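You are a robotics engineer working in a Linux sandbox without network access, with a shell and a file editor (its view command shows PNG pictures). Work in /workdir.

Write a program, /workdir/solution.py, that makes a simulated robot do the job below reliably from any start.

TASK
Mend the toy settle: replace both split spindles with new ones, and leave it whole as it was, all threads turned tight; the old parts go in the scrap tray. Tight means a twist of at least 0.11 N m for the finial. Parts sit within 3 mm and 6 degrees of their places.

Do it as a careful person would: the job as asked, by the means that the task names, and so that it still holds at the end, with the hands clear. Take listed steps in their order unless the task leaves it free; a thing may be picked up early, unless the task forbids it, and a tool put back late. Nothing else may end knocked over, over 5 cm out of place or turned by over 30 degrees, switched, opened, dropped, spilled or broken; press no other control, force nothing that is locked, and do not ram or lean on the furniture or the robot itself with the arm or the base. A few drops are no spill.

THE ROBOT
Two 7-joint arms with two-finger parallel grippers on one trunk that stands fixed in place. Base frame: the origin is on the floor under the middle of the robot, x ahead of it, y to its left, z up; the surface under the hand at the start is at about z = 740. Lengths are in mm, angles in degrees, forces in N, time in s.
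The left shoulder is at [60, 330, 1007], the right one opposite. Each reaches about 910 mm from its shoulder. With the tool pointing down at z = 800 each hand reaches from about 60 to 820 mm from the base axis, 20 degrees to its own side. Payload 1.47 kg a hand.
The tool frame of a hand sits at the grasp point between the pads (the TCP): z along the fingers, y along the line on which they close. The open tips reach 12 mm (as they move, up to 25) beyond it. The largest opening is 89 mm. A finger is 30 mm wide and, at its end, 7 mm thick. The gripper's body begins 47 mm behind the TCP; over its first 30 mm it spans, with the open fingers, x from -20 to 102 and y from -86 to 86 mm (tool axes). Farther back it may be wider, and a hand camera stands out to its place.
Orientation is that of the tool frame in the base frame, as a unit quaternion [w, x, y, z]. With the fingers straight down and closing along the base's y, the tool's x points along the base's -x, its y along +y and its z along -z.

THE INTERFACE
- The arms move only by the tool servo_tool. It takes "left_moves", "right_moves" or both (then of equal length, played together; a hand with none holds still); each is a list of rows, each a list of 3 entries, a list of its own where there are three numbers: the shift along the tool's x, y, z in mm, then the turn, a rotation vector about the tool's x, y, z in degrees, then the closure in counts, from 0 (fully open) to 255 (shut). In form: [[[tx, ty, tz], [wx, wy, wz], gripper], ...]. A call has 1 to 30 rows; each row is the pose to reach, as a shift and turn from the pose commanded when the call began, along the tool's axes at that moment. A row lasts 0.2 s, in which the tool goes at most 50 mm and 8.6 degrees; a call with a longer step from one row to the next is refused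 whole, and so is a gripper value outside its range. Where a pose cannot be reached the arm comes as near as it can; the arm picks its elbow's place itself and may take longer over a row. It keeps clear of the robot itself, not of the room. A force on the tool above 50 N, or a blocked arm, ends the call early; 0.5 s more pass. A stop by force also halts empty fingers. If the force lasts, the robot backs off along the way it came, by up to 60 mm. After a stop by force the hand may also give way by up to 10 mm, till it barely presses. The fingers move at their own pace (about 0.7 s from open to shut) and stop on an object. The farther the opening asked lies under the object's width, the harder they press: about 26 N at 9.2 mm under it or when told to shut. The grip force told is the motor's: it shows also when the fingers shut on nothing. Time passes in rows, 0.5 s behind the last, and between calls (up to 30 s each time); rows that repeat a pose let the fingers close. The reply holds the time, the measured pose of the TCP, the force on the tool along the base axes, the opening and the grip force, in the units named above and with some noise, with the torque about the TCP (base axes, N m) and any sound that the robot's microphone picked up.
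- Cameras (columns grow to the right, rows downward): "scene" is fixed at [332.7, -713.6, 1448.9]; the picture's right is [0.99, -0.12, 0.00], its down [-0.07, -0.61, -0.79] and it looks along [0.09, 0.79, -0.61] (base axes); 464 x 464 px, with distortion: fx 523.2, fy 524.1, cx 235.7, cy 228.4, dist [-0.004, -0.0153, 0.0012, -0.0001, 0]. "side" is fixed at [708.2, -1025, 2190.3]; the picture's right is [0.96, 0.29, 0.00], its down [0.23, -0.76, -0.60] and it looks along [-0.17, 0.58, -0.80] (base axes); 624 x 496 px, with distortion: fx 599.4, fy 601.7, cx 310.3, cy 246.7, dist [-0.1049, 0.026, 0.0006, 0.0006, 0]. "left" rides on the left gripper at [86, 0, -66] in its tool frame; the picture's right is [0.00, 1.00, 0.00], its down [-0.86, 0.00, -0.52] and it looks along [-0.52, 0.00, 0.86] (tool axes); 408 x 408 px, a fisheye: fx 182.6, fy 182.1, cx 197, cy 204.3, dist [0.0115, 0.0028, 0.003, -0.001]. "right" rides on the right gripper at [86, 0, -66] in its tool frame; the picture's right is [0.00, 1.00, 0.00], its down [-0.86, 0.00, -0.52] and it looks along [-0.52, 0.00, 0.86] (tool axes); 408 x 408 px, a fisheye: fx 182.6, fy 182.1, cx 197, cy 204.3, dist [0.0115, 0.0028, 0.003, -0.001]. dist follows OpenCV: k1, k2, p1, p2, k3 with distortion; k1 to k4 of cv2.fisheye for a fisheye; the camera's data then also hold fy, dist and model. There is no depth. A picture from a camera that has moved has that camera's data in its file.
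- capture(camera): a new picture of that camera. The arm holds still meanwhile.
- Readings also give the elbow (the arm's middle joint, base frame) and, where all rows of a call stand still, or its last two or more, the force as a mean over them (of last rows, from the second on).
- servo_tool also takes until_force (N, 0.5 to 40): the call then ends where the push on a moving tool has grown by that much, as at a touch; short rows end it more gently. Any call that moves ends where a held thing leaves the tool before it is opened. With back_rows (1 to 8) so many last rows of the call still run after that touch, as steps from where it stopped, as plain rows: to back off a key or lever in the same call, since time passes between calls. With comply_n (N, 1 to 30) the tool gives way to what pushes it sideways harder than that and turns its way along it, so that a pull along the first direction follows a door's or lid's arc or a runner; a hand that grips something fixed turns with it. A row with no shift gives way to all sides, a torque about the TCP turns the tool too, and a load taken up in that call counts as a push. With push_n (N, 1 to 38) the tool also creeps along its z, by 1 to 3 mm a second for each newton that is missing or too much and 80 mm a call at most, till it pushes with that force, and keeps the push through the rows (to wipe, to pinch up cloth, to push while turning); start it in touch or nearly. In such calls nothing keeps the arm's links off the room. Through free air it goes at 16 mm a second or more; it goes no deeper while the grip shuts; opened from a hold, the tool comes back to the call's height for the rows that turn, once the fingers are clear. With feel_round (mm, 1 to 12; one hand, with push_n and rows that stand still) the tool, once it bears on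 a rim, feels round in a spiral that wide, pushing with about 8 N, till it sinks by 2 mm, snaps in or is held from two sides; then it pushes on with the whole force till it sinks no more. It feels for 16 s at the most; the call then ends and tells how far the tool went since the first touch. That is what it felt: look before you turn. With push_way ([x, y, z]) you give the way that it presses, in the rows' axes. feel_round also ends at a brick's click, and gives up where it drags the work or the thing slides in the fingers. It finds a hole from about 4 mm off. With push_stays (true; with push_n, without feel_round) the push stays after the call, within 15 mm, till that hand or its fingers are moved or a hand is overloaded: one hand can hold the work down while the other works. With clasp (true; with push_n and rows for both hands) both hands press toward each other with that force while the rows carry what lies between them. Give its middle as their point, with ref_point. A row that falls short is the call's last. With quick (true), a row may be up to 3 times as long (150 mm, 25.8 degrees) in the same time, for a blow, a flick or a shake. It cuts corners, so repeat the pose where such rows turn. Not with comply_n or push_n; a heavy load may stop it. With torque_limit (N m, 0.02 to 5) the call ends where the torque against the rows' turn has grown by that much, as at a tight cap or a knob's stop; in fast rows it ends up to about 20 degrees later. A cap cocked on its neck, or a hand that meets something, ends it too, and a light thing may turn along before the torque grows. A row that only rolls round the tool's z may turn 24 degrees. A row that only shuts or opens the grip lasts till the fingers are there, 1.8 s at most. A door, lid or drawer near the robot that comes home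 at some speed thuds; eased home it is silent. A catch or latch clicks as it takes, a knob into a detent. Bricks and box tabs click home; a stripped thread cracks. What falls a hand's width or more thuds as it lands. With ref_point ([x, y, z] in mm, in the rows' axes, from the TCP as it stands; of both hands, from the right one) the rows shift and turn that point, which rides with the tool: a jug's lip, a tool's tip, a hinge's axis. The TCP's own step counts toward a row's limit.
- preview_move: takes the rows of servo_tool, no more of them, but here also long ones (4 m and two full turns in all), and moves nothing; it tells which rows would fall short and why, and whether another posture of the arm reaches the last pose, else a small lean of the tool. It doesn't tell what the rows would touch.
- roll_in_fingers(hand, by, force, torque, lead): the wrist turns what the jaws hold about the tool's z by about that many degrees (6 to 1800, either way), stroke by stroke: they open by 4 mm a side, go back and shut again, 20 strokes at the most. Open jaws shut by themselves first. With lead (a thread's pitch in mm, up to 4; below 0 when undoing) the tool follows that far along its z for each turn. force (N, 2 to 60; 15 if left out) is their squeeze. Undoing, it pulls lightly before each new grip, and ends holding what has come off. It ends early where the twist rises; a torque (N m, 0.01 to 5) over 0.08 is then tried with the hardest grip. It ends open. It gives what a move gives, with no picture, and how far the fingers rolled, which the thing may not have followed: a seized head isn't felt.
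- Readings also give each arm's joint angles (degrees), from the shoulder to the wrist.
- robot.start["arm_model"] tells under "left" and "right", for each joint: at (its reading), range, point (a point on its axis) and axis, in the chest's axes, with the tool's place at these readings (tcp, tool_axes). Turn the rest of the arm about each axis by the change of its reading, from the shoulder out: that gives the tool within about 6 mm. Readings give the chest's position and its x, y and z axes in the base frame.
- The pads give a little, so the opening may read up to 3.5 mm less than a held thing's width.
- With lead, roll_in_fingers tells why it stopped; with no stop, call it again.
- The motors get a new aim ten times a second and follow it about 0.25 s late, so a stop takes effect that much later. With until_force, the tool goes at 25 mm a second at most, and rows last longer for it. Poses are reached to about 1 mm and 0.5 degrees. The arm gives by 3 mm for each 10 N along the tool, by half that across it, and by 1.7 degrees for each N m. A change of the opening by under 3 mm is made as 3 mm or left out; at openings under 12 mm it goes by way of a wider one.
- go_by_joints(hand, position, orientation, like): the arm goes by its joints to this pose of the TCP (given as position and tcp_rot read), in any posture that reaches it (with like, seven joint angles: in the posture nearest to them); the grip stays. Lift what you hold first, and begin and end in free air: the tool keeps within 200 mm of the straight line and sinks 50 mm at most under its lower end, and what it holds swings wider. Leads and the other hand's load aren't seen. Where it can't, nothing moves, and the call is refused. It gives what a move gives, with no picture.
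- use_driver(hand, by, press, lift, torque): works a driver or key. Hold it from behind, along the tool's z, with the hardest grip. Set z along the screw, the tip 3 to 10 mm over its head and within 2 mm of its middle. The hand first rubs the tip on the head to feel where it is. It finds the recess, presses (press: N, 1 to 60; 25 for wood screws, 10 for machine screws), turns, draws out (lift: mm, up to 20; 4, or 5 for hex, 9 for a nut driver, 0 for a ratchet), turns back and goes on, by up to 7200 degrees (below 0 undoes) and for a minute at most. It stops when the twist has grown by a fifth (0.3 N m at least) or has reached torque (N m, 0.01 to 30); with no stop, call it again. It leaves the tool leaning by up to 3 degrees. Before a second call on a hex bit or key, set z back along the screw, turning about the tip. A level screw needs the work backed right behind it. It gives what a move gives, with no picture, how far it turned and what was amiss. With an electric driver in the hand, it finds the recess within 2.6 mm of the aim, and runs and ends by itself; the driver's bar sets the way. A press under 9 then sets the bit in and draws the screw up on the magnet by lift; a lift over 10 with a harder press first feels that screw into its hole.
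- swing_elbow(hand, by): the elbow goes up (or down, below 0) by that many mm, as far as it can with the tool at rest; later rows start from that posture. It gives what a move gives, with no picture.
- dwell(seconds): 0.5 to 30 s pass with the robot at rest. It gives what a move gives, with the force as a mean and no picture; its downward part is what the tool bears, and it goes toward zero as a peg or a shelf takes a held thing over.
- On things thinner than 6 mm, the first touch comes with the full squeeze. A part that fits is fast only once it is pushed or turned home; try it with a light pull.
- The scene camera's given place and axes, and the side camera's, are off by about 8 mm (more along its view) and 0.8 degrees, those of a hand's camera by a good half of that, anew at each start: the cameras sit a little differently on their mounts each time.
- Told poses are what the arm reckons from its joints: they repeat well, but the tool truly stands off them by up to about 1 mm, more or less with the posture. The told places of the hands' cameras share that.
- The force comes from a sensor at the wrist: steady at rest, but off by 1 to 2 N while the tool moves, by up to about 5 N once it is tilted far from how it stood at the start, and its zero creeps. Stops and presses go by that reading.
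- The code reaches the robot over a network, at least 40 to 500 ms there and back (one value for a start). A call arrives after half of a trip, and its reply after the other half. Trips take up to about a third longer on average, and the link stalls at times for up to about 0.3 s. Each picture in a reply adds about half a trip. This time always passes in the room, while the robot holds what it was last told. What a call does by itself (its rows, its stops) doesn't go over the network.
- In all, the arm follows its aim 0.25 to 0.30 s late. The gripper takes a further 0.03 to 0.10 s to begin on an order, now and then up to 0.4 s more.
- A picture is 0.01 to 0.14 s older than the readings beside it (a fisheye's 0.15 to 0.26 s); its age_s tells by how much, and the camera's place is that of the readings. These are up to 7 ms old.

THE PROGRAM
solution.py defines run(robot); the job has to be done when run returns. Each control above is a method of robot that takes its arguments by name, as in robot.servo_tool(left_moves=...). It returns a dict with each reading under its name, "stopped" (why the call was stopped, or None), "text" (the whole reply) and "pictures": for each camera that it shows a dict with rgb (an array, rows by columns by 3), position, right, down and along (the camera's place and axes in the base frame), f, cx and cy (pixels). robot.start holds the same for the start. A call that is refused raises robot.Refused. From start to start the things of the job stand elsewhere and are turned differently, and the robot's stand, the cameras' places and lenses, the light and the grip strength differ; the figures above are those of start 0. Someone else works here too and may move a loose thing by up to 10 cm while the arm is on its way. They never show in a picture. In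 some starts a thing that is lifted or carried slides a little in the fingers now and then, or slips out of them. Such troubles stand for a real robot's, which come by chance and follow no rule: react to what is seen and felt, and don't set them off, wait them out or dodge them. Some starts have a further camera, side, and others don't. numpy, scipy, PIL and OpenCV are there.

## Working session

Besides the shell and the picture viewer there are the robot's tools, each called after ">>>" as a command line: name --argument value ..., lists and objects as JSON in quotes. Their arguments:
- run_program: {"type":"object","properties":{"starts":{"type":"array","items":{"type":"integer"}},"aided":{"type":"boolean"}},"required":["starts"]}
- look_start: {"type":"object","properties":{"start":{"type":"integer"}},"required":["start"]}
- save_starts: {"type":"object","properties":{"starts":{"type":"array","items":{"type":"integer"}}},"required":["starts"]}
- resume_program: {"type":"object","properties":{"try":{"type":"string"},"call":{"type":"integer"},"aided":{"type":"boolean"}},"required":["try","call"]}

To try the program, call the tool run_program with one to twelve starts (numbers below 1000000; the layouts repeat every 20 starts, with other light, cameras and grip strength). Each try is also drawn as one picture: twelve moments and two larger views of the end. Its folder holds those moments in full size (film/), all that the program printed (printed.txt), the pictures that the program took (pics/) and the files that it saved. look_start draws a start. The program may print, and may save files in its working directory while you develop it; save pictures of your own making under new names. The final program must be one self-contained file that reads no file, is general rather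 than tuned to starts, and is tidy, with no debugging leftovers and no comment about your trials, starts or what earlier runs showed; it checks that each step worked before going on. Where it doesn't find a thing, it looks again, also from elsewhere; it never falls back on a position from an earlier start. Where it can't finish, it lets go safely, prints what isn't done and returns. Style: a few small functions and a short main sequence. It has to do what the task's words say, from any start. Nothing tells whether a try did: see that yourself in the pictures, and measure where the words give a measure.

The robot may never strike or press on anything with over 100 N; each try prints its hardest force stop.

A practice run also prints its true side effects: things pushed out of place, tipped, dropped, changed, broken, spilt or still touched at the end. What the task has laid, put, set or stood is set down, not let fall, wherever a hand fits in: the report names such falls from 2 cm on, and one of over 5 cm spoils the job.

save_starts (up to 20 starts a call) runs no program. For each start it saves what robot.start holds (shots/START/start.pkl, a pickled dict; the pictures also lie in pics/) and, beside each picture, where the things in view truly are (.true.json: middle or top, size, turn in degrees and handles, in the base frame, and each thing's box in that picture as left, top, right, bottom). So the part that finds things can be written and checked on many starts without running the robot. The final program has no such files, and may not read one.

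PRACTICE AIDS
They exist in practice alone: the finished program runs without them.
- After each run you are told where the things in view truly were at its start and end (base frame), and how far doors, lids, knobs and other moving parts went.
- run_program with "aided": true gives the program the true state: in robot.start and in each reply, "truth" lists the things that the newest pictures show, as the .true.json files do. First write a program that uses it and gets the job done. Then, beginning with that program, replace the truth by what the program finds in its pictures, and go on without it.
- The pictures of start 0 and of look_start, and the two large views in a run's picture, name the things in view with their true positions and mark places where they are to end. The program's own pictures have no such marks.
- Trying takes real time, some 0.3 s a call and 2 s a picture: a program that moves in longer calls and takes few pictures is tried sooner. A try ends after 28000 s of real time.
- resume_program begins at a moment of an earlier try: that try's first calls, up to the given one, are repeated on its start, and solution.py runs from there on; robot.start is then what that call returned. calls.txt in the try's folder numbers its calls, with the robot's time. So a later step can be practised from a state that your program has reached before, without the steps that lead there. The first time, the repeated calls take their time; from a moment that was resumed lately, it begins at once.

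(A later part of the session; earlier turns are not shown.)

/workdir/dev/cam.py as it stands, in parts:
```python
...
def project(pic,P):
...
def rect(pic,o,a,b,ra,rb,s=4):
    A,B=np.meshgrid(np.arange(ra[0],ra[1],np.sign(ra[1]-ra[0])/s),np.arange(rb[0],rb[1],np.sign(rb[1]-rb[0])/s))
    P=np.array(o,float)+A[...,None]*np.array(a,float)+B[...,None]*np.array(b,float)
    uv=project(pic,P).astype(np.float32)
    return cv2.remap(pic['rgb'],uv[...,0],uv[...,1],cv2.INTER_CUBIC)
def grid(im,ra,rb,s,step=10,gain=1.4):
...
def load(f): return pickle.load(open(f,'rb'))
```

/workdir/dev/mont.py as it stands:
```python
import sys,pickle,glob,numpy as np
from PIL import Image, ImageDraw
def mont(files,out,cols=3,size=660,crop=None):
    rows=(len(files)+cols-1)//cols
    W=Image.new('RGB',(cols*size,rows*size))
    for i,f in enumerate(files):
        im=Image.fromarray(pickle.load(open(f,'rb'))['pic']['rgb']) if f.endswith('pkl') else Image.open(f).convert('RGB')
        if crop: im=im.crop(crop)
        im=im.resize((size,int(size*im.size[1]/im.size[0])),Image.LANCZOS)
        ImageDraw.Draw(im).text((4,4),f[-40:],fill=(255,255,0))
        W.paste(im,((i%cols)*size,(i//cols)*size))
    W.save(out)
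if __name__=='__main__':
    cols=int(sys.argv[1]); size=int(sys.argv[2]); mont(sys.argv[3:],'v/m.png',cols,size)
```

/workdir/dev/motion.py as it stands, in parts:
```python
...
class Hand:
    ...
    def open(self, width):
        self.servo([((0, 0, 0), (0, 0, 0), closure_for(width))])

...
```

```bash
cd /workdir; R=$(ls -d runs/* | tail -1); cut -c1-520 $R/printed.txt;  python3 dev/mont.py 4 490 $(ls $R/snap*.pkl | head -16)
```

```text
359.7708171875244 -0.11459152082899135
 t 481.8 [450.9, 250.4, 1049.8] F [0.2, 0.0, -0.6] T [-0.01, 0.03, 0.02] w 45.1 0.1 el [27.1, 297.0, 1301.1] J [-17.2, -17.2, 24.8, 119.1, 7.4, 76.9, -85.0] 
 t 482.8 [450.9, 250.4, 1049.7] F [0.3, 0.0, -0.5] T [0.0, 0.04, 0.02] w 45.1 0.0 el [27.1, 297.0, 1301.1] J [-17.2, -17.2, 24.8, 119.1, 7.4, 76.9, -85.0] 
 t 484.5 [444.1, 40.9, 1030.5] F [0.5, -0.1, -0.3] T [0.01, 0.04, 0.02] w 45.1 0.1 el [103.1, 299.1, 1300.0] J [-9.1, 0.3, 46.2, 106.3, -0.2, 73.4, -52.8] 
[444.          41.33333333   0.        ] 0.0
grip rail t 489.1 [444.1, 41.7, 941.8] F [0.7, 0.0, -0.9] T [0.02, 0.05, 0.02] w 24.1 26.0 el [124.9, 301.0, 1296.0] J [-7.6, 4.7, 45.6, 117.3, -4.1, 59.2, -50.0] 
lift t 490.2 [444.1, 41.7, 944.2] F [0.5, 0.0, -2.1] T [0.02, 0.01, 0.03] w 24.1 25.7 el [124.0, 301.0, 1295.9] J [-7.6, 4.5, 45.6, 117.1, -3.9, 59.6, -50.2] 
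lift t 491.3 [444.1, 40.8, 950.0] F [0.4, 0.6, -1.9] T [-0.03, 0.0, 0.0] w 24.1 25.9 el [122.2, 300.0, 1297.0] J [-7.6, 4.1, 45.6, 116.5, -3.6, 60.5, -50.3] 
lift t 492.6 [444.2, 42.0, 958.0] F [0.0, 0.0, -1.9] T [-0.01, 0.0, 0.02] w 24.1 25.4 el [118.1, 300.1, 1297.0] J [-7.8, 3.3, 45.5, 115.8, -2.9, 61.7, -50.9] 
lift t 493.8 [444.2, 41.3, 967.5] F [0.1, 0.0, -1.6] T [0.0, 0.02, 0.01] w 24.1 25.1 el [116.0, 300.0, 1298.0] J [-7.7, 2.8, 45.5, 114.6, -2.4, 63.2, -51.2] 
lift t 496.3 [444.0, 41.1, 1002.1] F [0.0, 0.2, -2.3] T [-0.02, 0.01, 0.03] w 24.1 25.9 el [105.9, 299.2, 1299.0] J [-7.8, 0.9, 45.1, 110.4, -0.9, 68.7, -52.3] 
    toy sett [408.0, 42.0, 841.0] -90.0 0; cream sp [444.0, 113.0, 867.0] -90.0 0; cream sp [490.0, 295.0, 805.0] -90.0 0; cream sp [444.0, 41.0, 867.0] -90.0 0; cream sp [444.0, 5.0, 867.0] -90.0 0; cream sp [490.0, 245.0, 805.0] -90.0 0; crest ra [443.0, 41.0, 988.0] -90.0 0; finial [374.0, 134.0, 844.0] 83.0 0; finial [374.0, -52.0, 844.0] 89.0 0; split sp [444.0, 77.0, 867.0] -90.0 0; split sp [444.0, -30.0, 867.0] -90.0 0
set rail t 505.0 [269.8, 42.2, 773.6] F [-0.2, 0.0, -1.2] T [0.11, -0.01, 0.06] w 24.1 26.4 el [122.9, 296.7, 1295.9] J [-15.2, 6.2, 66.8, 152.5, -13.3, 25.3, -26.4] stopped in row 8 (left hand): the force on the tool changed 
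    toy sett [408.0, 42.0, 841.0] -90.0 0; cream sp [444.0, 113.0, 867.0] -90.0 0; cream sp [490.0, 295.0, 805.0] -90.0 0; cream sp [444.0, 41.0, 867.0] -90.0 0; cream sp [444.0, 5.0, 867.0] -90.0 0; cream sp [490.0, 245.0, 805.0] -90.0 0; crest ra [269.0, 43.0, 760.0] -90.0 0; finial [374.0, 134.0, 844.0] 83.0 0; finial [374.0, -52.0, 844.0] 89.0 0; split sp [444.0, 77.0, 867.0] -90.0 0; split sp [444.0, -30.0, 867.0] -90.0 0
 t 512.5 [469.6, 290.2, 1049.4] F [-0.1, 0.3, -0.4] T [-0.04, -0.01, 0.03] w 44.8 0.0 el [42.9, 300.1, 1303.0] J [-21.6, -14.6, 23.9, 117.2, 6.2, 76.2, -90.0] 
 t 517.5 [399.7, -102.2, 1010.2] F [-0.3, 0.5, -0.1] T [-0.1, -0.08, 0.0] w 26.2 0.0 el [14.0, -281.9, 1297.2] J [-14.2, -18.5, 42.6, 123.4, 13.3, 70.8, 22.3] 
[444.          41.33333333   0.        ] 0.0
 t 520.0 [382.2, -31.0, 924.9] F [-0.4, 0.4, -0.4] T [-0.04, -0.09, -0.06] w 26.2 0.0 el [-163.2, -189.1, 1144.8] J [-20.8, -61.8, 90.2, 158.6, 20.4, 3.6, 60.5] 
grip t 524.0 [432.9, -30.8, 877.4] F [-0.7, 0.2, 0.1] T [-0.03, -0.06, -0.04] w 14.7 25.4 el [-101.0, -119.9, 1143.0] J [-41.3, -59.9, 103.2, 153.9, 19.0, -10.4, 62.6] 
lift t 524.9 [432.9, -30.7, 880.4] F [-0.6, 0.2, -0.3] T [-0.02, -0.1, -0.04] w 14.7 25.8 el [-102.0, -121.9, 1145.1] J [-40.9, -59.7, 102.6, 154.0, 18.9, -10.1, 62.2] 
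lift t 526.0 [433.6, -30.2, 885.4] F [-0.8, 0.2, -0.1] T [-0.04, -0.09, -0.05] w 14.7 26.0 el [-103.0, -124.1, 1146.8] J [-40.3, -59.3, 101.6, 154.0, 18.7, -9.5, 61.7] 
lift t 527.3 [433.2, -29.9, 893.4] F [-0.9, 0.3, 0.0] T [-0.03, -0.08, -0.04] w 14.7 26.1 el [-104.8, -129.0, 1151.1] J [-39.2, -58.8, 99.9, 154.1, 18.4, -8.6, 60.8] 
lift t 529.3 [433.1, -30.3, 918.5] F [-0.6, 0.2, -0.1] T [-0.03, -0.07, -0.03] w 14.7 25.9 el [-111.1, -142.2, 1162.0] J [-35.9, -57.3, 94.5, 154.3, 17.5, -5.8, 58.0] 
    toy sett [408.0, 42.0, 841.0] -90.0 0; cream sp [444.0, 113.0, 867.0] -90.0 0; cream sp [490.0, 295.0, 805.0] -90.0 0; cream sp [444.0, 41.0, 867.0] -90.0 0; cream sp [444.0, 5.0, 867.0] -90.0 0; cream sp [490.0, 245.0, 805.0] -90.0 0; crest ra [269.0, 43.0, 760.0] -90.0 0; finial [374.0, 134.0, 844.0] 83.0 0; finial [374.0, -52.0, 844.0] 89.0 0; split sp [444.0, 77.0, 867.0] -90.0 0; split sp [444.0, -30.0, 908.0] -90.0 0
 t 533.6 [516.6, -220.7, 980.5] F [0.1, 1.1, 0.0] T [-0.16, -0.01, 0.02] w 14.7 26.1 el [154.0, -329.9, 1289.1] J [-18.6, 9.1, 34.5, 103.9, -5.1, 78.8, 2.5] 
    split sp [444.0, 77.0, 867.0] -90.0 0; split sp [511.0, -223.0, 967.0] -75.0 72
set t 538.1 [521.3, -237.0, 777.7] F [-0.3, 0.4, 0.9] T [-0.11, -0.01, 0.01] w 14.7 25.9 el [233.8, -355.0, 1247.0] J [-16.8, 27.0, 29.9, 117.6, -18.0, 50.3, 9.5] stopped in row 9 (right hand): the force on the tool changed
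    split sp [444.0, 77.0, 867.0] -90.0 0; split sp [515.0, -239.0, 764.0] -75.0 72
    split sp [444.0, 77.0, 867.0] -90.0 0; split sp [517.0, -236.0, 753.0] -75.0 90
 t 545.1 [400.6, 6.3, 1010.0] F [-0.3, 0.5, 0.1] T [-0.1, -0.07, -0.01] w 26.2 0.0 el [101.1, -293.1, 1300.0] J [-2.2, 0.7, 47.1, 109.2, -0.6, 70.5, 44.9] 
[444.   41.2   0. ] 0.0
 t 547.8 [383.0, 77.1, 924.5] F [-0.6, 0.1, 0.0] T [-0.02, -0.07, -0.02] w 26.2 0.0 el [-49.0, -188.9, 1245.1] J [-35.3, -34.4, 96.8, 134.0, -57.2, 27.3, 120.2] 
grip t 555.6 [433.3, 77.2, 877.9] F [-0.2, 1.2, 0.1] T [0.01, -0.08, -0.04] w 14.7 25.8 el [-38.1, -126.0, 1201.1] J [-51.3, -46.1, 104.4, 130.0, -58.9, 14.3, 126.3] 
lift t 556.5 [433.5, 77.0, 881.0] F [-0.5, 0.8, 0.3] T [-0.02, -0.05, -0.05] w 14.7 25.7 el [-36.8, -128.0, 1203.0] J [-51.1, -45.5, 104.2, 130.0, -58.8, 14.8, 125.7] 
lift t 557.5 [433.2, 77.1, 885.8] F [-0.2, 0.6, -0.4] T [-0.06, -0.11, -0.09] w 14.7 25.8 el [-35.1, -133.0, 1209.1] J [-51.0, -44.0, 104.1, 129.9, -59.9, 15.9, 125.7] 
lift t 558.6 [433.5, 77.0, 893.8] F [-1.1, 0.3, -0.1] T [-0.04, -0.1, -0.05] w 14.7 25.7 el [-33.9, -138.0, 1214.1] J [-50.2, -42.6, 103.3, 130.0, -59.7, 16.7, 124.4] 
lift t 560.7 [433.3, 76.7, 917.9] F [-1.0, 0.2, -0.1] T [-0.03, -0.09, -0.04] w 14.7 26.2 el [-30.9, -154.1, 1229.0] J [-47.5, -38.8, 100.4, 130.3, -59.1, 19.2, 120.5] 
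    toy sett [408.0, 41.0, 841.0] -90.0 0; cream sp [444.0, 113.0, 867.0] -90.0 0; cream sp [490.0, 295.0, 805.0] -90.0 0; cream sp [444.0, 41.0, 867.0] -90.0 0; cream sp [444.0, 5.0, 867.0] -90.0 0; cream sp [490.0, 245.0, 805.0] -90.0 0; crest ra [269.0, 43.0, 760.0] -90.0 0; finial [374.0, 134.0, 844.0] 83.0 0; finial [374.0, -52.0, 844.0] 89.0 0; split sp [444.0, 77.0, 908.0] -90.0 0; split sp [517.0, -236.0, 753.0] -75.0 90
 t 564.6 [517.2, -220.6, 981.2] F [0.0, 0.7, 0.4] T [-0.11, -0.03, 0.01] w 14.7 26.1 el [148.9, -313.1, 1291.1] J [5.8, 7.6, 8.3, 103.9, -1.3, 78.4, -0.8] 
    split sp [511.0, -223.0, 968.0] -75.0 72; split sp [517.0, -236.0, 753.0] -75.0 90
set t 568.9 [512.9, -206.1, 777.6] F [-0.5, 0.6, 0.6] T [-0.11, -0.08, 0.01] w 14.7 25.7 el [223.0, -301.0, 1255.1] J [7.7, 23.6, 8.0, 118.4, -4.4, 48.2, 3.3] stopped in row 9 (right hand): the force on the tool changed
    split sp [507.0, -208.0, 765.0] -75.0 72; split sp [517.0, -236.0, 753.0] -75.0 90
    split sp [509.0, -204.0, 753.0] -74.0 90; split sp [517.0, -236.0, 752.0] -75.0 90
```

View /workdir/v/m.png

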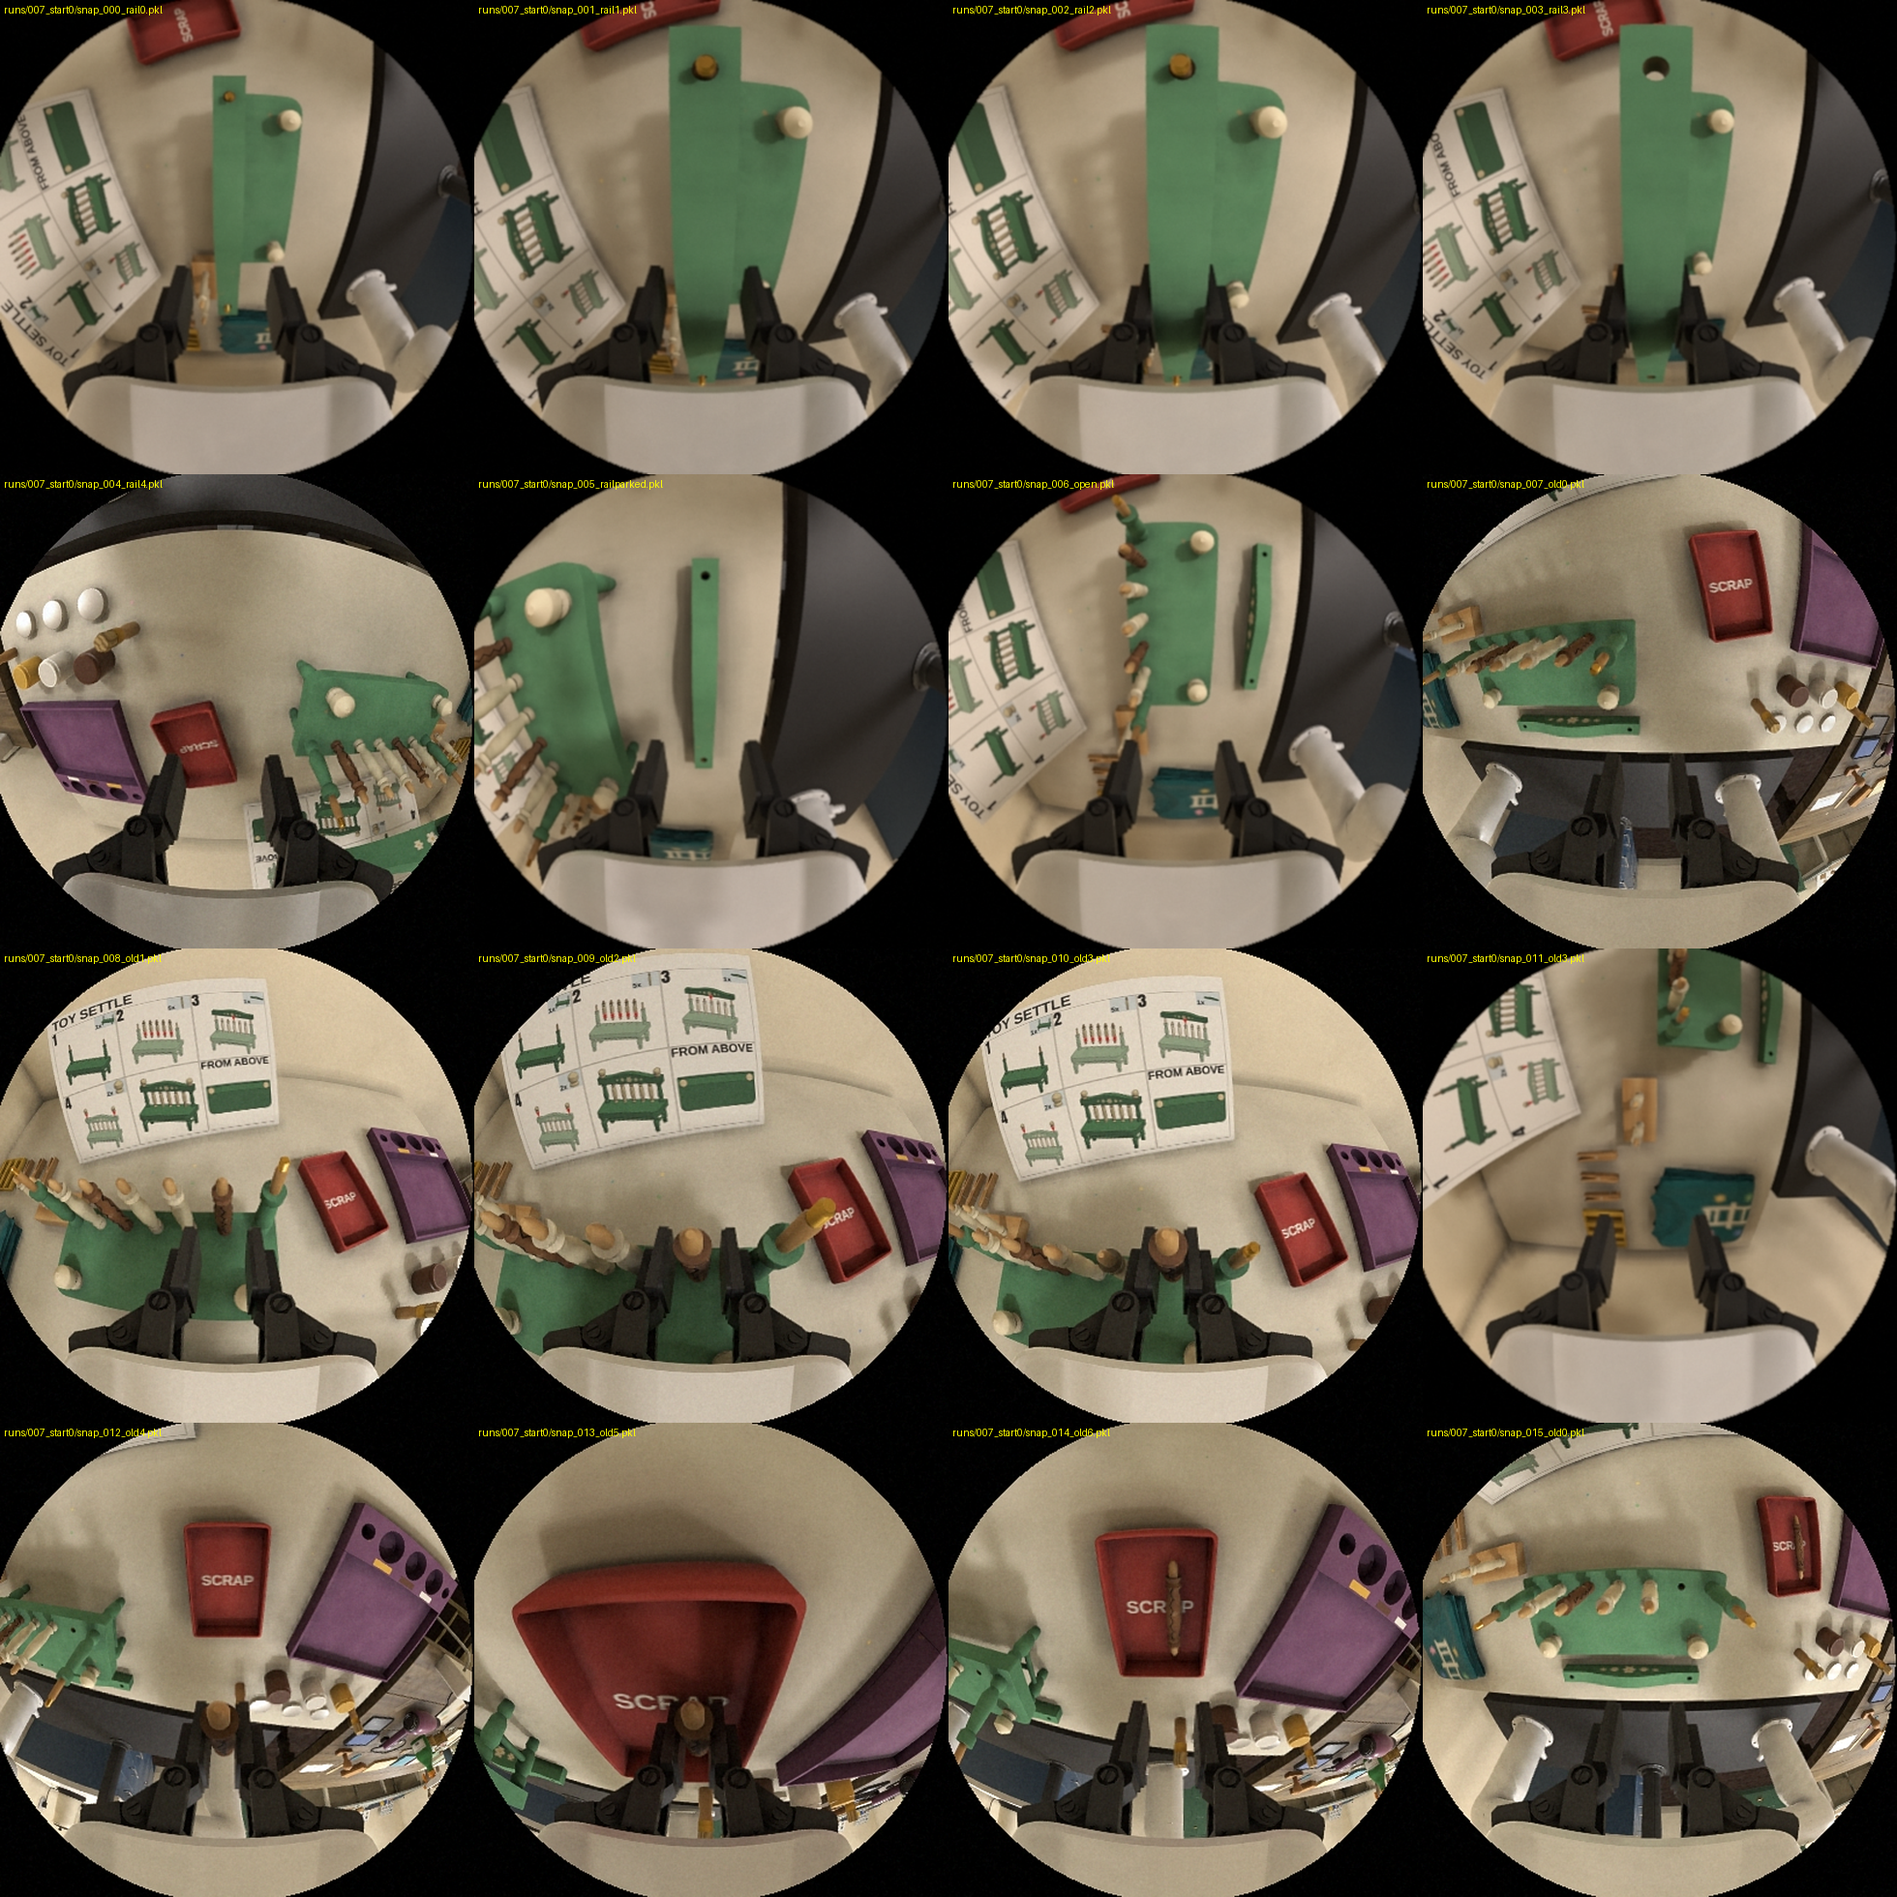

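```bash
cd /workdir/dev; head -3 ../runs/007_start0/log.txt | cut -c1-60; tail -2 ../runs/007_start0/log.txt | cut -c1-60; cat > st1.py <<'EOF'
from cam import *
import json,glob
np.set_printoptions(precision=2,suppress=True,linewidth=200)
def truth(s):
    T={}
    for f in sorted(glob.glob(f'../shots/{s}/pics/*.true.json')):
        for t in json.load(open(f))['things']: T[(t['name'],tuple(t.get('centre',t.get('top'))))]=t
    return list(T.values())
def samp(p,P):
    uv=project(p,np.array(P,float)); return cv2.getRectSubPix(cv2.GaussianBlur(p['rgb'].astype(np.float32),(0,0),0.7),(1,1),(float(uv[0]),float(uv[1])))[0,0]
if __name__=='__main__':
  for s in range(20):
    T=truth(s); st=load(f'../shots/{s}/start.pkl')['pictures']
    c=np.array([t for t in T if t['name']=='toy settle seat'][0]['centre'])
    sp=np.mean([t['centre'] for t in T if t['name']=='cream spindle' and t['centre'][2]<820],0)
    tr=np.array([t for t in T if t['name']=='scrap'][0]['top'])
    for h in('left','right'):
        p=st[h]; tab=samp(p,[c[0]-130,c[1],740])
        f=lambda P:(lambda v:np.array([np.log(v[0]/v[1]),np.log(v[2]/v[1]),v.sum()/3]))((samp(p,P)+3)/(tab+3))
        print(s,h[0],tab.round(),'green',f([c[0]-20,c[1],828]),'block' if h=='left' else 'tray',f([sp[0]-15,sp[1],766]) if h=='left' else f(tr+[-35,0,0]),'fin',f([c[0]+36,c[1]+(108 if h=='left' else -108),958]),'shirt',f([c[0]+10,c[1]+400,770]) if h=='left' else '')
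EOF
python3 st1.py; python3 -c "
from cam import *
R='../runs/007_start0/'
ims=[]
p=load(R+'snap_006_open.pkl')['pic']; ra,rb=(180,-100),(480,340)
ims.append(grid(rect(p,[0,0,828],[0,1,0],[1,0,0],ra,rb,6),ra,rb,6,gain=1.3))
p=load(R+'snap_008_old1.pkl')['pic']; ra,rb=(160,-120),(960,810)
ims.append(grid(rect(p,[444,0,0],[0,1,0],[0,0,1],ra,rb,6),ra,rb,6,gain=1.1))
W=Image.new('RGB',(1680,1740));W.paste(ims[0],(0,0));W.paste(ims[1],(0,840));W.save('../v/a.png')
"
```

```text
1 servo  t=480.9 rt=5 l [451.0, 249.9, 1049.3] q[-0.001, -0.
2 servo  t=481.8 rt=5 l [450.9, 250.4, 1049.8] q[0.002, 0.70
3 swing {'by': 100} t=482.8 rt=8 l [450.9, 250.4, 1049.7] q[
80 servo  t=573.9 rt=148 r [513.4, -205.5, 1009.7] q[0.012, 
81 servo  t=576.0 rt=149 r [400.3, -248.2, 1050.2] q[-0.001,
0 l [164. 149. 127.] green [-0.42 -0.19  0.61] block [ 0.26 -0.39  0.58] fin [ 0.03 -0.08  1.09] shirt [-0.79  0.07  0.32]
0 r [175. 163. 139.] green [-0.43 -0.21  0.61] tray [ 0.85 -0.05  0.39] fin [ 0.01 -0.05  1.23] shirt 
1 l [161. 154. 141.] green [-0.44 -0.2   0.6 ] block [ 0.24 -0.36  0.6 ] fin [ 0.02 -0.06  1.1 ] shirt [-0.85  0.09  0.3 ]
1 r [213. 191. 165.] green [-0.43 -0.21  0.64] tray [ 0.85 -0.1   0.34] fin [ 0.   -0.07  1.15] shirt 
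2 l [197. 186. 162.] green [-0.42 -0.2   0.62] block [ 0.25 -0.4   0.58] fin [ 0.05 -0.12  0.87] shirt [-0.78  0.05  0.31]
2 r [195. 186. 160.] green [-0.42 -0.19  0.63] tray [ 0.82 -0.05  0.39] fin [ 0.02 -0.07  1.12] shirt 
3 l [226. 210. 181.] green [-0.43 -0.21  0.61] block [ 0.25 -0.4   0.58] fin [ 0.04 -0.11  0.93] shirt [-0.65  0.04  0.32]
3 r [199. 175. 143.] green [-0.42 -0.22  0.61] tray [ 0.86 -0.08  0.38] fin [ 0.04 -0.08  1.  ] shirt 
4 l [215. 202. 177.] green [-0.41 -0.19  0.64] block [ 0.19 -0.32  0.64] fin [ 0.02 -0.07  1.08] shirt [-0.72  0.06  0.32]
4 r [175. 189. 180.] green [-0.44 -0.19  0.63] tray [ 0.81 -0.02  0.37] fin [ 0.03 -0.08  0.99] shirt 
5 l [232. 220. 193.] green [-0.42 -0.2   0.62] block [ 0.21 -0.35  0.65] fin [-0.04 -0.05  1.11] shirt [-0.71  0.05  0.34]
5 r [172. 171. 155.] green [-0.44 -0.2   0.62] tray [ 0.84 -0.06  0.37] fin [ 0.01 -0.06  1.17] shirt 
6 l [225. 203. 174.] green [-0.42 -0.2   0.61] block [ 0.23 -0.35  0.61] fin [ 0.02 -0.07  1.07] shirt [-0.79  0.06  0.33]
6 r [224. 201. 172.] green [-0.42 -0.2   0.62] tray [ 0.84 -0.06  0.36] fin [-0.02 -0.06  1.12] shirt 
7 l [226. 212. 189.] green [-0.41 -0.18  0.62] block [ 0.19 -0.32  0.65] fin [-0.03 -0.01  1.1 ] shirt [-0.72  0.05  0.32]
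7 r [226. 209. 184.] green [-0.4  -0.18  0.63] tray [ 0.84 -0.03  0.37] fin [ 0.02 -0.08  0.99] shirt 
8 l [208. 201. 176.] green [-0.42 -0.2   0.61] block [ 0.24 -0.4   0.58] fin [-0.01 -0.05  1.13] shirt [-0.68  0.06  0.34]
8 r [218. 209. 182.] green [-0.42 -0.19  0.61] tray [ 0.84 -0.04  0.32] fin [ 0.03 -0.07  0.98] shirt 
9 l [204. 197. 169.] green [-0.42 -0.19  0.61] block [ 0.23 -0.38  0.59] fin [ 0.02 -0.07  1.06] shirt [-0.74  0.07  0.33]
9 r [185. 177. 153.] green [-0.42 -0.2   0.62] tray [ 0.85 -0.02  0.47] fin [ 0.06 -0.13  0.76] shirt 
10 l [189. 172. 144.] green [-0.42 -0.21  0.61] block [ 0.25 -0.4   0.58] fin [ 0.04 -0.09  0.95] shirt [-0.81  0.06  0.32]
10 r [188. 175. 153.] green [-0.43 -0.21  0.62] tray [ 0.85 -0.09  0.34] fin [ 0.02 -0.07  1.08] shirt 
11 l [204. 199. 173.] green [-0.43 -0.2   0.6 ] block [ 0.21 -0.33  0.54] fin [ 0.03 -0.09  0.95] shirt [-0.7   0.07  0.34]
11 r [166. 163. 144.] green [-0.45 -0.21  0.6 ] tray [ 0.84 -0.03  0.4 ] fin [ 0.01 -0.05  1.21] shirt 
12 l [174. 162. 135.] green [-0.41 -0.19  0.62] block [ 0.24 -0.38  0.6 ] fin [ 0.03 -0.06  1.12] shirt [-0.79  0.08  0.32]
12 r [183. 171. 135.] green [-0.43 -0.2   0.61] tray [ 0.84 -0.03  0.43] fin [ 0.01 -0.04  1.27] shirt 
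13 l [158. 151. 127.] green [-0.43 -0.21  0.6 ] block [ 0.26 -0.41  0.5 ] fin [ 0.05 -0.12  0.94] shirt [-0.76  0.08  0.34]
13 r [173. 165. 139.] green [-0.44 -0.21  0.61] tray [ 0.83 -0.04  0.42] fin [ 0.02 -0.06  1.19] shirt 
14 l [186. 173. 152.] green [-0.41 -0.19  0.61] block [ 0.26 -0.4   0.59] fin [ 0.03 -0.08  0.99] shirt [-0.65  0.05  0.31]
14 r [160. 159. 145.] green [-0.43 -0.2   0.63] tray [ 0.82 -0.08  0.33] fin [ 0.02 -0.07  1.15] shirt 
15 l [224. 203. 173.] green [-0.41 -0.2   0.63] block [ 0.24 -0.4   0.58] fin [-0.01 -0.04  1.12] shirt [-0.7   0.07  0.34]
15 r [201. 183. 153.] green [-0.42 -0.22  0.6 ] tray [ 0.86 -0.07  0.44] fin [ 0.01 -0.06  1.09] shirt 
16 l [192. 186. 168.] green [-0.41 -0.19  0.63] block [ 0.25 -0.38  0.58] fin [ 0.05 -0.11  0.88] shirt [-0.83  0.07  0.3 ]
16 r [189. 180. 159.] green [-0.44 -0.18  0.61] tray [ 0.85 -0.04  0.43] fin [ 0.   -0.05  1.19] shirt 
17 l [176. 170. 144.] green [-0.44 -0.21  0.63] block [ 0.26 -0.41  0.5 ] fin [ 0.03 -0.07  1.04] shirt [-0.71  0.04  0.32]
17 r [195. 185. 155.] green [-0.44 -0.21  0.6 ] tray [ 0.87 -0.04  0.4 ] fin [ 0.01 -0.05  1.11] shirt 
18 l [202. 192. 163.] green [-0.39 -0.2   0.62] block [ 0.26 -0.42  0.5 ] fin [ 0.05 -0.11  0.9 ] shirt [-0.83  0.05  0.29]
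18 r [255. 241. 207.] green [-0.41 -0.19  0.62] tray [ 0.81 -0.02  0.4 ] fin [-0.06  0.12  1.08] shirt 
19 l [200. 188. 163.] green [-0.41 -0.17  0.62] block [ 0.23 -0.36  0.55] fin [ 0.02 -0.07  1.09] shirt [-0.73  0.07  0.34]
19 r [151. 149. 128.] green [-0.43 -0.19  0.61] tray [ 0.86 -0.01  0.45] fin [ 0.04 -0.1   0.93] shirt 
```

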